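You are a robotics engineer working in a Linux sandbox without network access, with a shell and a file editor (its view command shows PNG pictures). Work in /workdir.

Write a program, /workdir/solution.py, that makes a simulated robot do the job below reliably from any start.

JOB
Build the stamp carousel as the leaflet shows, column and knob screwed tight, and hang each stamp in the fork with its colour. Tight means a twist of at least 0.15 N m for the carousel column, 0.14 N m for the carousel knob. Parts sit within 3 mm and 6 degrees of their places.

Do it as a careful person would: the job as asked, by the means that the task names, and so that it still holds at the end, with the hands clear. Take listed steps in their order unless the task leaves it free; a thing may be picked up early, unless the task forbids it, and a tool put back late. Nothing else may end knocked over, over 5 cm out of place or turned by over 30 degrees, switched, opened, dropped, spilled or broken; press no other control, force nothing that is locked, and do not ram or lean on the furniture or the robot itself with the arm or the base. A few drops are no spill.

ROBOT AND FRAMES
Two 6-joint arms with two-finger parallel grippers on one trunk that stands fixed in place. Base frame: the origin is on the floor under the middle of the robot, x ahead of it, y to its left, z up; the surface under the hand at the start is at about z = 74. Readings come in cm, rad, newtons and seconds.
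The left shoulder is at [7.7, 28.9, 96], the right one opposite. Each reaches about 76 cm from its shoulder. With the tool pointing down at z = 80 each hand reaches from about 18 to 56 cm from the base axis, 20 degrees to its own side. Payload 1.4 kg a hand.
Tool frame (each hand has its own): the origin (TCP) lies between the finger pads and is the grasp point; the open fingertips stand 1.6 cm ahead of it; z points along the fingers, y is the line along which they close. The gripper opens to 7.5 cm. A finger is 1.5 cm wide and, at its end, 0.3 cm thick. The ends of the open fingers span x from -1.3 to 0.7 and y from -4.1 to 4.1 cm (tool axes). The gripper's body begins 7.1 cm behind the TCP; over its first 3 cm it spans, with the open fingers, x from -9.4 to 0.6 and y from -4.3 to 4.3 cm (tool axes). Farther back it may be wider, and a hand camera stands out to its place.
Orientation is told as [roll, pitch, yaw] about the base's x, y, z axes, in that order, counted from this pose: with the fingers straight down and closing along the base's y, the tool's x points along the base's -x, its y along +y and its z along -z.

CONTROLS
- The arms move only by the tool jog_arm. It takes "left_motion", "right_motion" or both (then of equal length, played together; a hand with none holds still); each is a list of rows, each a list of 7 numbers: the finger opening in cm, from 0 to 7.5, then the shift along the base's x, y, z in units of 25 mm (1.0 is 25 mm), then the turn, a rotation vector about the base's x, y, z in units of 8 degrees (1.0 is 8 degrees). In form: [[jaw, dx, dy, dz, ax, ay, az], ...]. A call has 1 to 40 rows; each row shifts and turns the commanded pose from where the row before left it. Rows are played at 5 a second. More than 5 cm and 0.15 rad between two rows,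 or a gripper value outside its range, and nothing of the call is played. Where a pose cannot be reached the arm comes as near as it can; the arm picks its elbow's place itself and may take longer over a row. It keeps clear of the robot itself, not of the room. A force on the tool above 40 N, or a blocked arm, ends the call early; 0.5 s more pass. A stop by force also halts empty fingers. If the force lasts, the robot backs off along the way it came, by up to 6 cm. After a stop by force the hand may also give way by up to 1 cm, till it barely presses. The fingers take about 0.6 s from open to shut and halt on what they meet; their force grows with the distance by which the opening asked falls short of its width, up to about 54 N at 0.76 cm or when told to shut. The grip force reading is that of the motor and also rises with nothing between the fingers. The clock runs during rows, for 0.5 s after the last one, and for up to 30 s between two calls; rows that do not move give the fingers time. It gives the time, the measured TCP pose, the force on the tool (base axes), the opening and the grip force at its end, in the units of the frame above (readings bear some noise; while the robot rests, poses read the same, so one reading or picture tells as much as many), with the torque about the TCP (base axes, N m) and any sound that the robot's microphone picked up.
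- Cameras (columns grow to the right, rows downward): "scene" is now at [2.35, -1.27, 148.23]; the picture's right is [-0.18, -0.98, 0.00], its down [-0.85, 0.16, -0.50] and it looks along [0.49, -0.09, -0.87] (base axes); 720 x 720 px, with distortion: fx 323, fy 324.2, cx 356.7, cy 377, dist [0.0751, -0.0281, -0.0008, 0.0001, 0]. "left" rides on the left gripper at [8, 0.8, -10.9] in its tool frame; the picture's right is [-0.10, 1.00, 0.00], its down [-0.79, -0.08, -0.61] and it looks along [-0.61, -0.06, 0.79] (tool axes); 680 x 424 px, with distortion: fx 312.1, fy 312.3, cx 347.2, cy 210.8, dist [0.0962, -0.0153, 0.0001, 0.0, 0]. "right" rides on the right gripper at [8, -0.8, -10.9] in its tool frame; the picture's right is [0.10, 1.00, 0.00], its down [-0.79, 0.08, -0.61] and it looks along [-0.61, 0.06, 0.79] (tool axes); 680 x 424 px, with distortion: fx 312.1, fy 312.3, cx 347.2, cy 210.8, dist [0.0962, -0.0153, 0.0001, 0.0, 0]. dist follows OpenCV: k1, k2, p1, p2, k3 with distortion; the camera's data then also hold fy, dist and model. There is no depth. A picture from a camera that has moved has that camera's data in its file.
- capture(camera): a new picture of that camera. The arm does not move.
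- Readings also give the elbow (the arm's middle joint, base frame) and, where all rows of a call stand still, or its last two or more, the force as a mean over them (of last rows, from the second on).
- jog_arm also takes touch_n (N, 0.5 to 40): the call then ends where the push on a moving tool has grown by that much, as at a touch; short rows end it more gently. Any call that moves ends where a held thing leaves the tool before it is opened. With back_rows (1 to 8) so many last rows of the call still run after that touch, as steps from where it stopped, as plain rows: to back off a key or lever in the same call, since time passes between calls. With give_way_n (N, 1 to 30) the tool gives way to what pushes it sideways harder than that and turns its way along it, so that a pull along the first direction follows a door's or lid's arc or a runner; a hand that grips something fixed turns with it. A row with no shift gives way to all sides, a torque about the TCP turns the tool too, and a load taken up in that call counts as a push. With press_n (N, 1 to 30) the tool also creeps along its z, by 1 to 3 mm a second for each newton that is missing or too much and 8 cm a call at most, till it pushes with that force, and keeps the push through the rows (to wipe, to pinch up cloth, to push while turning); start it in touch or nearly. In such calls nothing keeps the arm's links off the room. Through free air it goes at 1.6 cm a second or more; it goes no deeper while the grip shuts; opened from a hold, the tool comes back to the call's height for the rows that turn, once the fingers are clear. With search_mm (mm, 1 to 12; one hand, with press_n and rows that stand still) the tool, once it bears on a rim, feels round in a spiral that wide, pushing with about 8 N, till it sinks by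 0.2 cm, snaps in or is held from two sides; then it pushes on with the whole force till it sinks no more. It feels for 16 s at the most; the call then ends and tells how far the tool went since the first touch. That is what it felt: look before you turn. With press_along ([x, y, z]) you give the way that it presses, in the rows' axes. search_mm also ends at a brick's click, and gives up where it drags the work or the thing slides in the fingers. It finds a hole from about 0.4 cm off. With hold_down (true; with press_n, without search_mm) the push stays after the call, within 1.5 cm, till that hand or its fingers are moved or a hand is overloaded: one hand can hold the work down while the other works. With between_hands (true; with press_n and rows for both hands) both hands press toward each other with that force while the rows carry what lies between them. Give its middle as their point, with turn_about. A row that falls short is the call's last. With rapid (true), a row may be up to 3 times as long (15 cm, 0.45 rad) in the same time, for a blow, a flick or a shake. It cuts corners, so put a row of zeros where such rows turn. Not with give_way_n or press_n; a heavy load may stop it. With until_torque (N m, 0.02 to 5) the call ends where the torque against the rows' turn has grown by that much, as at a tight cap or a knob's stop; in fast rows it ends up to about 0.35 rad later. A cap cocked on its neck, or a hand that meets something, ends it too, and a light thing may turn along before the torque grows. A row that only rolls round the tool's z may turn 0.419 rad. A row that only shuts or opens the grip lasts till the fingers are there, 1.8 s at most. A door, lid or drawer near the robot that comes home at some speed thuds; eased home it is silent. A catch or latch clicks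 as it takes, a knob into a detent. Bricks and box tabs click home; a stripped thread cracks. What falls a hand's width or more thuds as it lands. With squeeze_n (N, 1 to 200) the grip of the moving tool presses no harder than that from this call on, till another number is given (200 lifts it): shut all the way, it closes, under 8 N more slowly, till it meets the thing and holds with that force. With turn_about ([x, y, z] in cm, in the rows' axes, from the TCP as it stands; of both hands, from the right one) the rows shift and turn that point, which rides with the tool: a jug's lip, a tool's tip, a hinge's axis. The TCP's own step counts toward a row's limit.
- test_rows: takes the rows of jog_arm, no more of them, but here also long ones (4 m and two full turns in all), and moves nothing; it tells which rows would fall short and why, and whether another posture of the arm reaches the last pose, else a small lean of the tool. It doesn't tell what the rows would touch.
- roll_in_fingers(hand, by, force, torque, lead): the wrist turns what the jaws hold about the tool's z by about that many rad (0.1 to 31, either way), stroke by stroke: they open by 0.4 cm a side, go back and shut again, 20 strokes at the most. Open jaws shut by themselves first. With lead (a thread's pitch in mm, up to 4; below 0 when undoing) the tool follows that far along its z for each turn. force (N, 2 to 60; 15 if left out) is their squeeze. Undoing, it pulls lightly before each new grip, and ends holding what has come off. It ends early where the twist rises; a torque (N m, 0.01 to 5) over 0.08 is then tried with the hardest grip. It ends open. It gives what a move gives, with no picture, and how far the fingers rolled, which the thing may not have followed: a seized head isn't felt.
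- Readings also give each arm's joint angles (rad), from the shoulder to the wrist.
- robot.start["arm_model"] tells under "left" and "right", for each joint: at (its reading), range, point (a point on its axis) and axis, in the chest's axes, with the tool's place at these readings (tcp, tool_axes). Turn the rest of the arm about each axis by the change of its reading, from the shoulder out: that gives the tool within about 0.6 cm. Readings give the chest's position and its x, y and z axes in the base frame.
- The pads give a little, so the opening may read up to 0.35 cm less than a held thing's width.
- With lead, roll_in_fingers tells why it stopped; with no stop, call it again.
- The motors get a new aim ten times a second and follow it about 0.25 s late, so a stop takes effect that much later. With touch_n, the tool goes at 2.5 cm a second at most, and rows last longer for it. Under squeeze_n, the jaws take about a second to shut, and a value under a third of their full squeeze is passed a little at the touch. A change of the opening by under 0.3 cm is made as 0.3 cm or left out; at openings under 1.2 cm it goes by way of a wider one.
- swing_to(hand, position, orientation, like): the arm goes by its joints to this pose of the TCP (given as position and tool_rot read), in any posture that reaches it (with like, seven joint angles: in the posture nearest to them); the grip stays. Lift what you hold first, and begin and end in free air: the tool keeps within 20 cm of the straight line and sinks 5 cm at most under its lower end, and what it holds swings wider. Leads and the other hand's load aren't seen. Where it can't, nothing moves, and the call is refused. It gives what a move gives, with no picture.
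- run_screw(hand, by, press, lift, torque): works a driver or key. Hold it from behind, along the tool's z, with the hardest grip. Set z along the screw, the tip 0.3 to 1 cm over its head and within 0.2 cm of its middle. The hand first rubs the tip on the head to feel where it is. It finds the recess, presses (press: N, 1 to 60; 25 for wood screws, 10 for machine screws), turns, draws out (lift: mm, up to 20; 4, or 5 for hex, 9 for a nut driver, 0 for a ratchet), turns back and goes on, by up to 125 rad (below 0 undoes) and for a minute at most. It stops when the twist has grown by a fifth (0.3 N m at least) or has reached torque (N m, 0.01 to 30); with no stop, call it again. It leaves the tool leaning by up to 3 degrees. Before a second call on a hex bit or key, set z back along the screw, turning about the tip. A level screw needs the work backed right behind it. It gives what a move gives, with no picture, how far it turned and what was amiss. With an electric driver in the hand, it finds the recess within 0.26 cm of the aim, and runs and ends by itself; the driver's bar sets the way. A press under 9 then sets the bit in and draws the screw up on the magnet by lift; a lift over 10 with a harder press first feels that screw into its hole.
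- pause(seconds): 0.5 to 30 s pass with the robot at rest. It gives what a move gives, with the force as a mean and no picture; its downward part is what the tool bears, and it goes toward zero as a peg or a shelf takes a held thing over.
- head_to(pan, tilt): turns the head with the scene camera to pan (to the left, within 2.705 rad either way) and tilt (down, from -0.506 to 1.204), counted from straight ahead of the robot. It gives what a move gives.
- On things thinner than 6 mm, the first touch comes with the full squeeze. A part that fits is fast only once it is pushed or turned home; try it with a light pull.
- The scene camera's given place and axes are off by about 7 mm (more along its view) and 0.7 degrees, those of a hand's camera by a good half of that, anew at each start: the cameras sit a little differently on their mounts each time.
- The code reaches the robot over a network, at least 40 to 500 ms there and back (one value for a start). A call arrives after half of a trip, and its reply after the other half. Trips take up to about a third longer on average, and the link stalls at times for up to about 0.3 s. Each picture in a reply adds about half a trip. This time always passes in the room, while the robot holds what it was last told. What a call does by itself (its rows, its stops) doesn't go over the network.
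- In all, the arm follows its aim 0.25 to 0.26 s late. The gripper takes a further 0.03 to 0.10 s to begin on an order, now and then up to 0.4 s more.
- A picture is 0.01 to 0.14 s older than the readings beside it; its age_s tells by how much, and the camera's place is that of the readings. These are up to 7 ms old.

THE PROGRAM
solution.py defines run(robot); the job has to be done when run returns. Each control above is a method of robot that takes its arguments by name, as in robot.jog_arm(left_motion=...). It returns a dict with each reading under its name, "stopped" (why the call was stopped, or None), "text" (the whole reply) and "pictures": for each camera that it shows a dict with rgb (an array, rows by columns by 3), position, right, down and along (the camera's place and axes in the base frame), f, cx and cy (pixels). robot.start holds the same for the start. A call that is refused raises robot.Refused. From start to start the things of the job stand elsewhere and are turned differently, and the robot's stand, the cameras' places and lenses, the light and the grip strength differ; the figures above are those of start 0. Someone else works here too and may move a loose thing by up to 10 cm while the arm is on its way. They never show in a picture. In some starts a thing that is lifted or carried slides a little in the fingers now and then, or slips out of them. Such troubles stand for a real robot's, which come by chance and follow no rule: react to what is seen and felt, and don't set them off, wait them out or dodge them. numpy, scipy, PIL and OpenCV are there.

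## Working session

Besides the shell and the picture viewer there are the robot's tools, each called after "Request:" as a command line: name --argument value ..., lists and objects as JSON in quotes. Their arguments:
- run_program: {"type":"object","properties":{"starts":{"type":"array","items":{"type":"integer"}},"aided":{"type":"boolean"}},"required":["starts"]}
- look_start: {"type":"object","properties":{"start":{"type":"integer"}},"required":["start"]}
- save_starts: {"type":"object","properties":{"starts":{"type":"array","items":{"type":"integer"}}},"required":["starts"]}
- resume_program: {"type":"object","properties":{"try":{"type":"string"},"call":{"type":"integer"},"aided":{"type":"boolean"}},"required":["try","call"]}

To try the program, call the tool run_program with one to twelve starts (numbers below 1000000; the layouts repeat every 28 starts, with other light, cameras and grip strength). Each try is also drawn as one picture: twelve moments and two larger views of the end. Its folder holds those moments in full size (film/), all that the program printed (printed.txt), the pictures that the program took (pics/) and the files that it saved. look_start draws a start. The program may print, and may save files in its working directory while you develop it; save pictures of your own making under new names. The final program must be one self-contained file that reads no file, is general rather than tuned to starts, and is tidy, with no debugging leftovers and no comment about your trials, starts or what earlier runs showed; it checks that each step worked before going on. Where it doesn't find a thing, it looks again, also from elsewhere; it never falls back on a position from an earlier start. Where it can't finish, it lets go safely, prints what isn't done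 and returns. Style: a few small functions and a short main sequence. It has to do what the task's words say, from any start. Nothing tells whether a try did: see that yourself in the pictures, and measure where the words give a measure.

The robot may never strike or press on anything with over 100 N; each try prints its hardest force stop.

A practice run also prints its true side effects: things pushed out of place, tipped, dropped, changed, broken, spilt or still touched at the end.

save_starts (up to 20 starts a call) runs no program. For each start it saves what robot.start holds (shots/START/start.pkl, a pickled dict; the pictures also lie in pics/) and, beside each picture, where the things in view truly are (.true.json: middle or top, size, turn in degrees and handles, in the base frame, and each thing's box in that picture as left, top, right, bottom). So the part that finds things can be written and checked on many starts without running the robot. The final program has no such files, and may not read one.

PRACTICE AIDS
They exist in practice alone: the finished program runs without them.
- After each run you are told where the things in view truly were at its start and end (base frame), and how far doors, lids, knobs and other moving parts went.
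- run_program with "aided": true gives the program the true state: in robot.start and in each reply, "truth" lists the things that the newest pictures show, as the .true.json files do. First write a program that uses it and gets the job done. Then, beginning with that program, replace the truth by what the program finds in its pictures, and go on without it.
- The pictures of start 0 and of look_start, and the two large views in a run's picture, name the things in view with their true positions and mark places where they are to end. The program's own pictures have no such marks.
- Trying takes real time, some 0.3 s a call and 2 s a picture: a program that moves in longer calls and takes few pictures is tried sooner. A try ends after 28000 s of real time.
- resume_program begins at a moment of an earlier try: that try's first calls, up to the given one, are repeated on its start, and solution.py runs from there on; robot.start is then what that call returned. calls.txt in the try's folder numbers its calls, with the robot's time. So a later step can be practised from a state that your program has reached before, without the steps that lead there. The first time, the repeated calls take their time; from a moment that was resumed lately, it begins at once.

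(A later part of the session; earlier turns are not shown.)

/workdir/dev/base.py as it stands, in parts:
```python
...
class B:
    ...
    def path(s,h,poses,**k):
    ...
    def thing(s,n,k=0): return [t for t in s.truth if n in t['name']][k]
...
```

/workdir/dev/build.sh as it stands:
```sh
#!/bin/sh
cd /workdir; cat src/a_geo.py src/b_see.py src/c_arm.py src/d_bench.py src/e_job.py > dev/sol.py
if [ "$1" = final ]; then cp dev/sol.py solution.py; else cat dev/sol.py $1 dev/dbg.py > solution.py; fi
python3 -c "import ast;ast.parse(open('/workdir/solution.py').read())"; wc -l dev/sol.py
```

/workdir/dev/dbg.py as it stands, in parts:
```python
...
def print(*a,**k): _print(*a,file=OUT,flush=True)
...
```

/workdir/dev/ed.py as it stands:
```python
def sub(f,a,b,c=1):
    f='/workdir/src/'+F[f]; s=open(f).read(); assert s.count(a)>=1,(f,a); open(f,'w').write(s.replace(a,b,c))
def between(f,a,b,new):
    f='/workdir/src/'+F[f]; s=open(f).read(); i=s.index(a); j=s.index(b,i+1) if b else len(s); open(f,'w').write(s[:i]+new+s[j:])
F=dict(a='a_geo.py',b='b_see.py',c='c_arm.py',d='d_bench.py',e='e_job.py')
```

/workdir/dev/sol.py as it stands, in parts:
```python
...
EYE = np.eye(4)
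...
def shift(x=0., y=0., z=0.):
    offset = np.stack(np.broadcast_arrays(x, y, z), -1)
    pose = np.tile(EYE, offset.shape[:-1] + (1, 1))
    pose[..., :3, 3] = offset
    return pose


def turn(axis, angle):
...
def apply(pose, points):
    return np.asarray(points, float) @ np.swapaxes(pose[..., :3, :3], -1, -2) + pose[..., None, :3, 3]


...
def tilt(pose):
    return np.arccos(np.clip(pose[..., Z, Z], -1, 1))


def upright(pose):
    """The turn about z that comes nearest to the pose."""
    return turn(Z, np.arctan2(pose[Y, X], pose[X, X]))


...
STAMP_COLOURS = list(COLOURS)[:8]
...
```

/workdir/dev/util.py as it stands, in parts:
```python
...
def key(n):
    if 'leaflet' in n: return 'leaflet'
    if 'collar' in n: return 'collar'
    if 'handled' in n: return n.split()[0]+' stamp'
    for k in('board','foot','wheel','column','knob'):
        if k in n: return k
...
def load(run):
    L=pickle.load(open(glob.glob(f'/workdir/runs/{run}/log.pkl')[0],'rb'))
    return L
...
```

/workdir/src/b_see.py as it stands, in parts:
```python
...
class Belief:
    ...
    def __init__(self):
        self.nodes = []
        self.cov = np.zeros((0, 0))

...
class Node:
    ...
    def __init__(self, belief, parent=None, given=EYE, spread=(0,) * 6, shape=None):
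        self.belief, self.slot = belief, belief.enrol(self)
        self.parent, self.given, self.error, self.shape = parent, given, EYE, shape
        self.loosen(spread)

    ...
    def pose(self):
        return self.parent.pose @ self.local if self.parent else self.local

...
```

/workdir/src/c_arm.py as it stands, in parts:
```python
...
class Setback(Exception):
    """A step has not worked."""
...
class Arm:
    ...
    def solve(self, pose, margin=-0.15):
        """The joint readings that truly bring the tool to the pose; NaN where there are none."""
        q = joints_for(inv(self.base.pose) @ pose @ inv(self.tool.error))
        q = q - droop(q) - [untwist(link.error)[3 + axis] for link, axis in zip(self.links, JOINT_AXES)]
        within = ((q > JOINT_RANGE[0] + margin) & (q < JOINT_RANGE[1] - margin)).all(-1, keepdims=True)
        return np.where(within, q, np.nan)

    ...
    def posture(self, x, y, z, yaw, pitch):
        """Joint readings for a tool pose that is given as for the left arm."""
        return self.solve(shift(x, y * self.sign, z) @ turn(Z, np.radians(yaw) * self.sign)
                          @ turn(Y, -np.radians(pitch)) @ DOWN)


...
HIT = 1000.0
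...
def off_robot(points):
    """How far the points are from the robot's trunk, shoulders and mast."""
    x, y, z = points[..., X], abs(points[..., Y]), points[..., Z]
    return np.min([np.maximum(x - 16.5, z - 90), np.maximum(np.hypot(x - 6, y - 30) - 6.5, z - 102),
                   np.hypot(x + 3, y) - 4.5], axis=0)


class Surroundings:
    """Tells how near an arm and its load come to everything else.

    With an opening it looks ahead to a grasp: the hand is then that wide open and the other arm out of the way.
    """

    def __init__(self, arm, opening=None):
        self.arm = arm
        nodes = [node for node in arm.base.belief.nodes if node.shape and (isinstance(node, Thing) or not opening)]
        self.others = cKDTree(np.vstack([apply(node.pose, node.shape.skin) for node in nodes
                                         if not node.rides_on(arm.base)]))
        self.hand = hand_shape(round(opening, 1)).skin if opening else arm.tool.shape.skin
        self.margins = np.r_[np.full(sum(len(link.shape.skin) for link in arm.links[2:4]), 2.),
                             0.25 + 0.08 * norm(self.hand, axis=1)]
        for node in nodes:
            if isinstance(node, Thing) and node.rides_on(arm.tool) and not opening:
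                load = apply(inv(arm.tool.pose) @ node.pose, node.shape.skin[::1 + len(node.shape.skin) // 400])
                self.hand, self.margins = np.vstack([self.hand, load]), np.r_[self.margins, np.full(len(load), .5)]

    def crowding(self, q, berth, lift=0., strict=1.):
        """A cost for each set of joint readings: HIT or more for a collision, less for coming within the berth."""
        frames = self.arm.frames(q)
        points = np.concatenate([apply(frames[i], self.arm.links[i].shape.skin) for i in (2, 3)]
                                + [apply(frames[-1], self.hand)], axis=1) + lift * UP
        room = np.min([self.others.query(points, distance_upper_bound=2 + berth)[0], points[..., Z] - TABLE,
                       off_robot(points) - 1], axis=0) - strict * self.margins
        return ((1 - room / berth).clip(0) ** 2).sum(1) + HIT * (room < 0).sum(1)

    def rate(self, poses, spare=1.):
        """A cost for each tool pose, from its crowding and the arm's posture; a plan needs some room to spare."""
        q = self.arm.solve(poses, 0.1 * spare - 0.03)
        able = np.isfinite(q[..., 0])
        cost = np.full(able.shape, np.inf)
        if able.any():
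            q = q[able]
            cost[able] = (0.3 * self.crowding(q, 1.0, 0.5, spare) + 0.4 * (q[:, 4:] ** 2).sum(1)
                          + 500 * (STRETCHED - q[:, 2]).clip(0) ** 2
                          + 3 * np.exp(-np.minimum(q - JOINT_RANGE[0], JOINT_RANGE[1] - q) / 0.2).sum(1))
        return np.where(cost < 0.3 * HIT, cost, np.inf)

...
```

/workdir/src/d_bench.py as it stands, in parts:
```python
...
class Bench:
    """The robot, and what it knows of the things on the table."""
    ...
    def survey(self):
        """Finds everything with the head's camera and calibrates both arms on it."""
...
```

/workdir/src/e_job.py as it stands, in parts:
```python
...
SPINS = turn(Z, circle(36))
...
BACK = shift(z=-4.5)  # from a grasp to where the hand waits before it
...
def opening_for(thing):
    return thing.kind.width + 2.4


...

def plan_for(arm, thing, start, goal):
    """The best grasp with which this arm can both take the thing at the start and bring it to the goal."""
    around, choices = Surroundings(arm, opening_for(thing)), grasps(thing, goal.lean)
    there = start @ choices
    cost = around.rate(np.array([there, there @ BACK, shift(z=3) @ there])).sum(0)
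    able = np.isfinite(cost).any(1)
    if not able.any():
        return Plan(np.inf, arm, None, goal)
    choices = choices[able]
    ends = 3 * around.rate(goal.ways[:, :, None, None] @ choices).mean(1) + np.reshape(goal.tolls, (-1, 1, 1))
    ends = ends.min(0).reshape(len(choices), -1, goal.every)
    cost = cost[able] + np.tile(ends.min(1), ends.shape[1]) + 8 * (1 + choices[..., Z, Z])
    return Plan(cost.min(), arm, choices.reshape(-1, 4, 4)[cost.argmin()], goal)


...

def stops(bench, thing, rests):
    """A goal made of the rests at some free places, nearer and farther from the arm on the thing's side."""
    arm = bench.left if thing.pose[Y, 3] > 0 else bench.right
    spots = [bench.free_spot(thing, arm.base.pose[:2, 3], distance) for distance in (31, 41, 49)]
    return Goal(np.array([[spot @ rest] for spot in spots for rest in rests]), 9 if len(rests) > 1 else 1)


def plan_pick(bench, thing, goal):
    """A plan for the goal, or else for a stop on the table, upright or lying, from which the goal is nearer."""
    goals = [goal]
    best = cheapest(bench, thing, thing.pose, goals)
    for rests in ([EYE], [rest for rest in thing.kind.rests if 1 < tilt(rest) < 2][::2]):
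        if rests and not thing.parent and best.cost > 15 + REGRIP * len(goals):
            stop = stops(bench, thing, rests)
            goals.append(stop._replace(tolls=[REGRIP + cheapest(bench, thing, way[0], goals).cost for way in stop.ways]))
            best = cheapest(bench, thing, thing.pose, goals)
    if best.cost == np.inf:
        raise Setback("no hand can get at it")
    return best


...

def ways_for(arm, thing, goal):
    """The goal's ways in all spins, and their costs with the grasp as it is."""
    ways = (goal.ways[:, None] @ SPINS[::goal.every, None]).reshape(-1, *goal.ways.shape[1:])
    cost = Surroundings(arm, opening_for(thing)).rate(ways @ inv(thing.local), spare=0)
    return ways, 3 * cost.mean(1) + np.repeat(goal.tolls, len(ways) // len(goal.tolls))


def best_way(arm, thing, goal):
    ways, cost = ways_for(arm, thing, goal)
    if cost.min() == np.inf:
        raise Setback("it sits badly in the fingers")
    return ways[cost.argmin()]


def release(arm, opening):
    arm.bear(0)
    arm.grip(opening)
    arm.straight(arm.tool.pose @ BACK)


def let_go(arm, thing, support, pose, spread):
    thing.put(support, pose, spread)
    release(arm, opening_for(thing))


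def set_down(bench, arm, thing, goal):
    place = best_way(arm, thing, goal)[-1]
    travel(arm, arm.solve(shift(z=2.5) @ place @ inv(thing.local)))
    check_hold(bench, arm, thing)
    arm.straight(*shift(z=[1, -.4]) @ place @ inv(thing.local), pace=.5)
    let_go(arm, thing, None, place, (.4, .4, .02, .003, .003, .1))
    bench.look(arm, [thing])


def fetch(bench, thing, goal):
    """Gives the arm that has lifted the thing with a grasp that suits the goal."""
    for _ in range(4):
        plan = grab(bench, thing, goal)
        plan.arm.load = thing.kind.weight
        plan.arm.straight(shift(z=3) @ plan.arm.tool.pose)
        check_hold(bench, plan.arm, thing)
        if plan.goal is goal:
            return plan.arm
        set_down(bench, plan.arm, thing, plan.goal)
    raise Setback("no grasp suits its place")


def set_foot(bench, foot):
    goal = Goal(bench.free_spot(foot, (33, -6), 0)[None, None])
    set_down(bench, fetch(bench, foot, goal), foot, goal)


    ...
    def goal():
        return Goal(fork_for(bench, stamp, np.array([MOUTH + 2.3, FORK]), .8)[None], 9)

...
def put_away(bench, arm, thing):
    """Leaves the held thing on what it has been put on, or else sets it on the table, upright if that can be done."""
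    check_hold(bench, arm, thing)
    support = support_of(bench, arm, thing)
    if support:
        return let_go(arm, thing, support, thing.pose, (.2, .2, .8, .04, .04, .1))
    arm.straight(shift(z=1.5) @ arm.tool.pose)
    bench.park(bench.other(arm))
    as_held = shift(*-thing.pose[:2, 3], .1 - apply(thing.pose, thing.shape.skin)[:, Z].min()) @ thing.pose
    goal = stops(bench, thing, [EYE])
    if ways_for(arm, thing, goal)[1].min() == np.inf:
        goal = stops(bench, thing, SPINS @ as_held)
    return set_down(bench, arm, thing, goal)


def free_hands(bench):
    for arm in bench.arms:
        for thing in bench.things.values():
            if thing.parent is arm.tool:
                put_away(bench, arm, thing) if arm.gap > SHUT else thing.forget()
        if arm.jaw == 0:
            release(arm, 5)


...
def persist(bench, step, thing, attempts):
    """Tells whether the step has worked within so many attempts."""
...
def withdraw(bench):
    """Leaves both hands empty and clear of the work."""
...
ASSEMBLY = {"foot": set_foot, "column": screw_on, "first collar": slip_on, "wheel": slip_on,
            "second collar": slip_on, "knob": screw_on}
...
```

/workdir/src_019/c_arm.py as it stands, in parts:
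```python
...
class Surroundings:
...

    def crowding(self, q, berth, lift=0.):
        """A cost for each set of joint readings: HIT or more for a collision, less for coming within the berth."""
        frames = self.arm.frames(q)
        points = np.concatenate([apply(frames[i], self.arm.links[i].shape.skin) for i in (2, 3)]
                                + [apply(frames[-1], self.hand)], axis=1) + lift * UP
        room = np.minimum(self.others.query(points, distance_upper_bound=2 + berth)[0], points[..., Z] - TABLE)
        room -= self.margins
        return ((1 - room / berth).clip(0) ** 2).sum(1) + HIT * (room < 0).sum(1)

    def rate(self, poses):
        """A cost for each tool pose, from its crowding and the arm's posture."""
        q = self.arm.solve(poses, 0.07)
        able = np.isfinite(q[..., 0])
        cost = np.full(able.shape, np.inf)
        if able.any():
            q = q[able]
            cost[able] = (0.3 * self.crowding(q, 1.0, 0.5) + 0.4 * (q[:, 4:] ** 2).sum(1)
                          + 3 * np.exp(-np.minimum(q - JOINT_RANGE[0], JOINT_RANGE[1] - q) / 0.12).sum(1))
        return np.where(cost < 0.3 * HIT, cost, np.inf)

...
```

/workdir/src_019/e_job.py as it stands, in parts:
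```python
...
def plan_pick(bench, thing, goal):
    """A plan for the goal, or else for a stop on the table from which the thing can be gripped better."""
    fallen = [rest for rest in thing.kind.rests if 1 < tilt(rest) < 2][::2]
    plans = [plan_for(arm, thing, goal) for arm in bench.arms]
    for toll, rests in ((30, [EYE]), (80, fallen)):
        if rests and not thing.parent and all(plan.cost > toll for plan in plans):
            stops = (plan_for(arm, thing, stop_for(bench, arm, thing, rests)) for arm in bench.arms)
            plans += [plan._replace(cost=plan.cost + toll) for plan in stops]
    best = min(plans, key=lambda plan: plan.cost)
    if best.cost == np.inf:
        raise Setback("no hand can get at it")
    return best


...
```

```bash
cd /workdir/dev; sed -i 's/sol.holds_fast=lambda a:True/sol.holds_fast=lambda a,p:True/' fake.py; (OMP_NUM_THREADS=1 python3 fake.py 019_start4 020_start19 009_start10 > /tmp/f1 2>&1 &) ; python3 - <<'E'
from util import *
L=load('021_start4'); o=[]
for i in range(110,172):
    e=L[i]; r=e['reply']
    if 'drive' in e and e['steer'][0]=='right' and e['args']['right_motion'][0][0]==0: o.append('%d q5 %.0f err %.1f T%.2f grip %.0f gap %.2f'%(i,np.degrees(e['steer'][2][5]),np.degrees(e['steer'][2][5]-e['steer'][1][-1][5]),r['right_wrist_torque'][2],r['right_grip_force'],r['right_finger_gap']))
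print('\n'.join(o))
E
cat > hs.py <<'E'
# hs.py run : history of the hung stamps against the wheel (truth)
from util import *
for run in sys.argv[1:]:
    L=load(run); H={}; Wy=[]
    for i,e in enumerate(L):
        T={key(t['name']):t for t in e['reply'].get('truth',[])}
        if 'wheel' not in T or e['name']!='capture' or T['wheel']['centre'][2]<86: continue
        w=T['wheel']
        if not Wy or Wy[-1][1]!=w['yaw']: Wy.append((i,w['yaw']))
        for k,c in enumerate(STAMP_COLOURS):
            t=T.get(c+' stamp')
            if t and abs(t['centre'][2]-84.3)<.15:
                p=(turn(Z,-np.radians(w['yaw']+45*k))@[*np.subtract(t['centre'],w['centre']),1]); s=(t['yaw']-w['yaw']-45*k+45)%90-45; h=H.setdefault(c,[])
                if not h or abs(h[-1][1]-p[0])>.13 or abs(h[-1][2]-s)>2.5 or abs(h[-1][3]-t['tilt'])>1: h.append((i,p[0],s,t['tilt']))
    print(run,'wheel',' '.join('%d:%d'%x for x in Wy[-14:])); print('  ',' | '.join(c[:3]+' '+' '.join('%d:%.1f/%d'%x[:3]+('/t%d'%x[3] if x[3]>1 else '') for x in h) for c,h in H.items()))
E
python3 hs.py 021_start10
```

```text
115 q5 -35 err -1.8 T0.26 grip 16 gap 2.42
122 q5 -36 err -1.6 T0.23 grip 22 gap 2.46
130 q5 -34 err -1.8 T0.23 grip 26 gap 2.46
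138 q5 -36 err -2.1 T0.26 grip 31 gap 2.46
146 q5 -34 err -2.1 T0.25 grip 32 gap 2.46
154 q5 -36 err -2.1 T0.23 grip 29 gap 2.46
162 q5 -35 err -2.3 T0.28 grip 42 gap 2.46
170 q5 -37 err -3.1 T0.40 grip 50 gap 2.46
021_start10 wheel 647:-117 663:-118 690:-120 695:-121 710:-123 734:-124 739:-127 760:-128 786:-125 803:-127 832:-128 838:-126 858:-128 867:-131
   red 625:6.6/-2 670:6.7/-2/t2 716:6.7/-2 798:6.6/1/t2 805:6.9/-20 867:6.5/-19 | ora 647:6.5/0 858:6.4/-3 867:6.6/-2 | gre 695:6.4/1/t2 716:6.5/1 | yel 716:6.8/0 803:6.6/0/t2 805:6.7/0 858:6.5/1 | tea 716:6.4/0 803:6.3/0/t2 805:6.3/0 | pur 739:6.6/3 786:6.8/4 838:6.6/4 | pin 760:6.4/1 858:6.5/-2 | blu 838:6.5/2
```

```bash
cd /workdir/dev; python3 lg.py 021_start10 795 806 blue | cut -c1-130; python3 vw.py 021_start10 3 420 798 803 805; cat /tmp/f1 | cut -c1-600
```

```text
795 1839s r 6 68.9,-18.2,80.0 g2.7 F-1,0,0 T0.00   
796 LOOK r blue:.97/.5 |blu [71.3,-17.7,79.2] t93 e[-1.05,-.28,-.2] t95 y-164/0
797 1849s r 30 36.7,-26.3,78.6 g2.7 F0,1,-1 T-0.02   
798 LOOK r blue:1.00/.5 |blu [37.9,-28.6,78.1] t91 e[-1.33,-.2,-.34] t95 y108/12
799 1853s r 10 36.6,-26.2,75.9 g2.7 F-2,0,3 T-0.03   
800 1854s r 1 36.6,-26.2,75.9 g2.7 F0,0,0 T0.00   
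801 1855s r 2 36.7,-26.2,75.9 g4.7 F0,-1,-1 T0.01   
802 1858s r 8 34.9,-23.7,79.2 g4.7 F0,-1,-2 T0.03   
803 LOOK r blue:1.00/1.0 |blu [38.0,-28.6,75.3] t94 e[-1.47,-.01,-.03] t94 y121/-1
804 1870s r 23 40.5,-33.3,79.7 g4.7 F0,0,-1 T0.01   
805 LOOK r blue:.93/1.0 |blu [38.0,-28.6,75.3] t94 e[-1.45,-.03,-.04] t94 y121/0
start4 [33. -6.] 65s |foot L25 stop |colu R0 R0 |firs R24 |whee L24 |seco R20 |knob !no hand can ge[60, -9, 75] |knob !no hand can ge[60, -9, 75]
```

View /workdir/view/a.png

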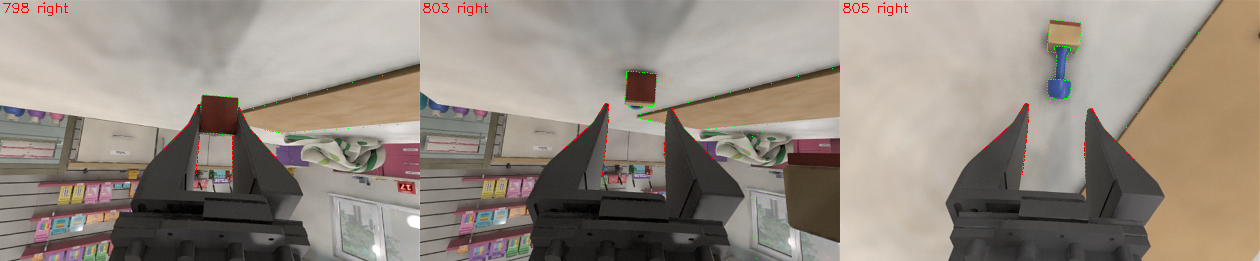

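```bash
cd /workdir/dev; pkill -f fake.py; cat > /tmp/e6.py <<'E'
import sys; sys.path.insert(0,'/workdir/dev')
from ed import *
sub('e','''def plan_for(''','''def way_costs(around, goal, choices):
    """What each of the goal's ways costs with each grasp, the hand's retreat included."""
    poses = goal.ways[:, :, None, None] @ choices
    cost = around.rate(np.concatenate([poses, poses[:, -1:] @ BACK], axis=1))
    return 3 * cost.mean(1) + np.reshape(goal.tolls, (-1, 1, 1))


def plan_for(''')
sub('e','''    ends = 3 * around.rate(goal.ways[:, :, None, None] @ choices).mean(1) + np.reshape(goal.tolls, (-1, 1, 1))
    ends = ends.min(0).reshape(len(choices), -1, goal.every)
''','''    ends = way_costs(around, goal, choices).min(0).reshape(len(choices), -1, goal.every)
''')
between('e','def ways_for(','def release(','''def best_way(arm, thing, goal):
    """The goal's way and spin that suit the grasp as it is."""
    spins = SPINS[::goal.every]
    cost = way_costs(Surroundings(arm, opening_for(thing), spare=0), goal, spins[None] @ inv(thing.local))
    if cost.min() == np.inf:
        raise Setback("it sits badly in the fingers")
    way, spin = divmod(cost.argmin(), len(spins))
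    return goal.ways[way] @ spins[spin]


''')
sub('e','''def set_down(bench, arm, thing, goal):
    place = best_way(arm, thing, goal)[-1]
''','''def set_down(bench, arm, thing, place):
''')
sub('e','set_down(bench, plan.arm, thing, plan.goal)','set_down(bench, plan.arm, thing, *best_way(plan.arm, thing, plan.goal))')
sub('e','''    set_down(bench, fetch(bench, foot, goal), foot, goal)
''','''    arm = fetch(bench, foot, goal)
    set_down(bench, arm, foot, *best_way(arm, foot, goal))
''')
between('e','    as_held = shift','def free_hands(','''    try:
        place, = best_way(arm, thing, stops(bench, thing, [EYE]))
    except Setback:
        place, = best_way(arm, thing, stops(bench, thing, as_it_leans(thing)))
    return set_down(bench, arm, thing, place)


''')
sub('e','''def stops(''','''def as_it_leans(thing):
    """Rests that keep the thing's tilt, facing every way."""
    lowest = apply(thing.pose, thing.shape.skin)[:, Z].min()
    return SPINS[::3] @ shift(*-thing.pose[:2, 3], .1 - lowest) @ thing.pose


def stops(''')
sub('e','''    for rests in ([EYE], [rest for rest in thing.kind.rests if 1 < tilt(rest) < 2][::2]):
        if rests and not''','''    fallen = [rest for rest in thing.kind.rests if 1 < tilt(rest) < 2][::2]
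    for rests in ([EYE], as_it_leans(thing) if tilt(thing.pose) < .6 else fallen):
        if len(rests) and not''')
sub('c','''    def __init__(self, arm, opening=None):
        self.arm = arm
''','''    def __init__(self, arm, opening=None, spare=1.):
        self.arm, self.spare = arm, spare
''')
sub('c','''the other arm out of the way.
''','''the other arm out of the way.
    With spare at 0 it asks for no margins.
''')
sub('c','def crowding(self, q, berth, lift=0., strict=1.):','def crowding(self, q, berth, lift=0.):')
sub('c','strict * self.margins','self.spare * self.margins')
sub('c','''    def rate(self, poses, spare=1.):
        """A cost for each tool pose, from its crowding and the arm's posture; a plan needs some room to spare."""
        q = self.arm.solve(poses, 0.1 * spare - 0.03)''','''    def rate(self, poses):
        """A cost for each tool pose, from its crowding and the arm's posture."""
        q = self.arm.solve(poses, 0.1 * self.spare - 0.03)''')
sub('c','self.crowding(q, 1.0, 0.5, spare)','self.crowding(q, 1.0, 0.5)')
sub('c','''off_robot(points) - 1], axis=0) - self.spare * self.margins
        return ((1 - room / berth).clip(0) ** 2).sum(1) + HIT * (room < 0).sum(1)''','''off_robot(points) - 1], axis=0)
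        return ((1 - (room - self.margins) / berth).clip(0) ** 2 + HIT * (room < self.spare * self.margins)).sum(1)''')
sub('e','spare=0)','spare=.4)')
sub('c','0.1 * self.spare - 0.03','0.15 * self.spare - 0.08')
sub('c','With spare at 0 it asks for no margins.','Spare is the share of its margins that it insists on.')
E
python3 /tmp/e6.py; ./build.sh; (OMP_NUM_THREADS=1 python3 fake.py 019_start4 020_start19 > /tmp/f1 2>&1 & OMP_NUM_THREADS=1 python3 fake.py 009_start10 > /tmp/f2 2>&1; wait); cat /tmp/f1 /tmp/f2 | cut -c1-700
```

```text
1487 dev/sol.py
start4 [33. -6.] 214s |foot L25 stop |colu R0 R0 |firs R24 |whee L24 |seco R20 |knob R31 stop R19 R0 |red  L25 |oran R14 |yell L29 |gree L15 stop L33 |teal L24 |blue R20 |purp R15 |pink R24
start19 [33. -6.] 227s |foot L29 stop |colu R25 stop R0 R0 |firs R25 |whee L24 |seco R25 |knob R40 stop R0 R0 |red  L20 |oran R15 |yell L34 |gree L27 stop L33 |teal L32 stop L33 |blue R25 |purp R19 |pink R19
start10 [33. -6.] 178s |foot R30 stop |colu R0 R0 |firs R19 |whee L29 |seco R29 |knob R45 stop R0 R0 |red  L38 stop L20 |oran R19 |yell L34 |gree L30 |teal L29 |blue R41 stop R33 stop R19 |purp R15 |pink R20
```

```bash
cd /workdir/dev; cat > /tmp/e7.py <<'E'
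import sys; sys.path.insert(0,'/workdir/dev')
from ed import *
sub('e','''    lowest = apply(thing.pose, thing.shape.skin)[:, Z].min()
    return SPINS[::3] @ shift(*-thing.pose[:2, 3], .1 - lowest) @ thing.pose
''','''    return SPINS[::3] @ inv(beneath(thing, thing.pose)) @ thing.pose
''')
sub('e','''def as_it_leans(''','''def beneath(thing, pose):
    return shift(*pose[:2, 3], apply(pose, thing.shape.skin)[:, Z].min())


def as_it_leans(''')
sub('e','''    let_go(arm, thing, None, place, (.4,''','''    rest = beneath(thing, place) @ upright(place) if tilt(place) < .6 else place
    let_go(arm, thing, None, rest, (.4,''')
E
python3 /tmp/e7.py; cat > x5.py <<'E'


def run(robot):
    bench = Bench(robot); bench.survey()
    for n in ('foot','column','knob'): persist(bench, ASSEMBLY[n], bench.things[n], 2)
    withdraw(bench)
E
./build.sh dev/x5.py
```

```text
1491 dev/sol.py
```

Request:
run_program --starts '[0,4,13]' --aided true

```text
start 0: the program ran to its end; ended at 655 s after 284 calls; force stops 0; side effects: none; picture: runs/022_start0/film.png
truly, at the start (base frame, cm): carousel foot middle [51.0, -9.0, 76.3], turned -90.0 degrees; brass collar middle [58.2, -30.6, 75.2], turned 89.0 degrees; brass collar middle [43.0, -31.2, 75.2], turned -101.0 degrees; red handled stamp middle [29.8, 23.0, 77.2], turned 101.0 degrees; orange handled stamp middle [46.5, -35.5, 77.8], turned -90.0 degrees; yellow handled stamp middle [53.9, 27.2, 77.8], turned -16.0 degrees; green handled stamp middle [46.5, 20.5, 77.8], turned -90.0 degrees; teal handled stamp middle [48.6, 25.1, 77.8], turned -5.0 degrees; blue handled stamp middle [59.8, -43.7, 77.8], turned 57.0 degrees; purple handled stamp middle [42.2, -42.0, 77.8], turned 134.0 degrees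; pink handled stamp middle [65.0, -39.9, 77.2], turned 7.0 degrees; carousel wheel middle [51.0, 8.0, 76.5], turned -90.0 degrees; carousel column middle [47.0, -20.5, 81.4], turned -90.0 degrees; carousel knob middle [55.3, -21.8, 75.6], turned 11.0 degrees; stamp board middle [51.0, -9.0, 75.2], turned -90.0 degrees
truly, at the end (base frame, cm): carousel foot middle [32.1, -5.6, 75.7], turned -65.0 degrees; brass collar middle [58.2, -30.6, 75.2], turned 89.0 degrees; brass collar middle [43.0, -31.2, 75.2], turned -100.0 degrees; red handled stamp middle [29.8, 23.0, 77.2], turned 101.0 degrees; orange handled stamp middle [46.5, -35.5, 77.8], turned -90.0 degrees; yellow handled stamp middle [53.9, 27.2, 77.8], turned -16.0 degrees; green handled stamp middle [46.5, 20.5, 77.8], turned -90.0 degrees; teal handled stamp middle [48.6, 25.1, 77.8], turned -5.0 degrees; blue handled stamp middle [59.8, -43.7, 77.8], turned 57.0 degrees; purple handled stamp middle [42.2, -42.0, 77.8], turned 135.0 degrees; pink handled stamp middle [65.0, -39.9, 77.2], turned 7.0 degrees; carousel wheel middle [51.0, 8.0, 76.5], turned -90.0 degrees; carousel column middle [32.1, -5.6, 83.0], turned 44.0 degrees; carousel knob middle [32.1, -5.6, 90.0], turned 67.0 degrees; stamp board middle [51.0, -9.0, 75.2], turned -90.0 degrees

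start 4: the program ran to its end; ended at 767 s after 338 calls; force stops 0; side effects: none; picture: runs/022_start4/film.png
truly, at the start (base frame, cm): carousel foot middle [51.0, 1.0, 76.3], turned -90.0 degrees; brass collar middle [50.1, -35.6, 75.2], turned 152.0 degrees; brass collar middle [44.2, -20.0, 75.2], turned 123.0 degrees; red handled stamp middle [46.5, 36.0, 77.8], turned -90.0 degrees; orange handled stamp middle [46.5, -25.5, 77.8], turned -90.0 degrees; yellow handled stamp middle [51.0, 30.6, 77.8], turned -172.0 degrees; green handled stamp middle [36.0, 32.4, 75.3], turned -28.0 degrees; teal handled stamp middle [53.7, 37.2, 77.8], turned 100.0 degrees; blue handled stamp middle [51.6, -22.7, 77.8], turned -136.0 degrees; purple handled stamp middle [42.9, -33.8, 77.8], turned -89.0 degrees; pink handled stamp middle [59.3, -36.2, 77.8], turned 60.0 degrees; carousel wheel middle [51.0, 18.0, 76.5], turned -90.0 degrees; carousel column middle [47.0, -10.5, 81.4], turned -90.0 degrees; carousel knob middle [60.8, -8.5, 75.5], turned 175.0 degrees; stamp board middle [51.0, 1.0, 75.2], turned -90.0 degrees
truly, at the end (base frame, cm): carousel foot middle [33.4, -4.8, 75.7], turned -115.0 degrees; brass collar middle [50.1, -35.6, 75.2], turned 152.0 degrees; brass collar middle [44.2, -20.0, 75.2], turned 123.0 degrees; red handled stamp middle [46.5, 36.0, 77.8], turned -90.0 degrees; orange handled stamp middle [46.5, -25.5, 77.8], turned -90.0 degrees; yellow handled stamp middle [51.0, 30.6, 77.8], turned -172.0 degrees; green handled stamp middle [36.0, 32.4, 75.3], turned -28.0 degrees; teal handled stamp middle [53.7, 37.2, 77.8], turned 100.0 degrees; blue handled stamp middle [51.6, -22.7, 77.8], turned -136.0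 degrees; purple handled stamp middle [42.9, -33.8, 77.8], turned -89.0 degrees; pink handled stamp middle [59.3, -36.2, 77.8], turned 60.0 degrees; carousel wheel middle [51.0, 18.0, 76.5], turned -90.0 degrees; carousel column middle [33.4, -4.8, 83.0], turned 103.0 degrees; carousel knob middle [33.4, -4.8, 90.0], turned 22.0 degrees

start 13: the program ran to its end; ended at 714 s after 291 calls; force stops 0; side effects: none; picture: runs/022_start13/film.png
truly, at the start (base frame, cm): carousel foot middle [51.0, -4.0, 76.3], turned -90.0 degrees; brass collar middle [56.1, -27.8, 75.2], turned -160.0 degrees; brass collar middle [47.0, -22.5, 75.2], turned -90.0 degrees; red handled stamp middle [30.1, 16.8, 77.2], turned -156.0 degrees; orange handled stamp middle [43.0, -30.4, 77.8], turned 159.0 degrees; yellow handled stamp middle [53.0, 25.5, 77.8], turned -90.0 degrees; green handled stamp middle [43.6, 25.3, 77.8], turned 163.0 degrees; teal handled stamp middle [53.4, 33.3, 77.8], turned 99.0 degrees; blue handled stamp middle [58.1, -34.4, 77.8], turned 42.0 degrees; purple handled stamp middle [42.7, -36.8, 77.8], turned -17.0 degrees; pink handled stamp middle [64.2, -39.6, 77.2], turned -125.0 degrees; carousel wheel middle [51.0, 13.0, 76.5], turned -90.0 degrees; carousel column middle [47.0, -15.5, 81.4], turned -90.0 degrees; carousel knob middle [60.7, -20.2, 75.5], turned 102.0 degrees
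truly, at the end (base frame, cm): carousel foot middle [32.4, -6.1, 75.7], turned -75.0 degrees; brass collar middle [56.1, -27.8, 75.2], turned -160.0 degrees; brass collar middle [47.0, -22.5, 75.2], turned -90.0 degrees; red handled stamp middle [30.1, 16.8, 77.2], turned -156.0 degrees; orange handled stamp middle [43.0, -30.4, 77.8], turned 159.0 degrees; yellow handled stamp middle [53.0, 25.5, 77.8], turned -90.0 degrees; green handled stamp middle [43.6, 25.3, 77.8], turned 163.0 degrees; teal handled stamp middle [53.4, 33.3, 77.8], turned 99.0 degrees; blue handled stamp middle [58.1, -34.4, 77.8], turned 42.0 degrees; purple handled stamp middle [42.7, -36.8, 77.8], turned -17.0 degrees; pink handled stamp middle [64.2, -39.6, 77.2], turned -125.0 degrees; carousel wheel middle [51.0, 13.0, 76.5], turned -90.0 degrees; carousel column middle [32.4, -6.1, 83.0], turned 19.0 degrees; carousel knob middle [32.4, -6.1, 90.0], turned -72.0 degrees
```

```bash
cd /workdir; dev/build.sh; wc -l solution.py src/*
```

```text
1491 dev/sol.py
  1564 solution.py
   266 src/a_geo.py
   285 src/b_see.py
   280 src/c_arm.py
   176 src/d_bench.py
   484 src/e_job.py
  3055 total
```

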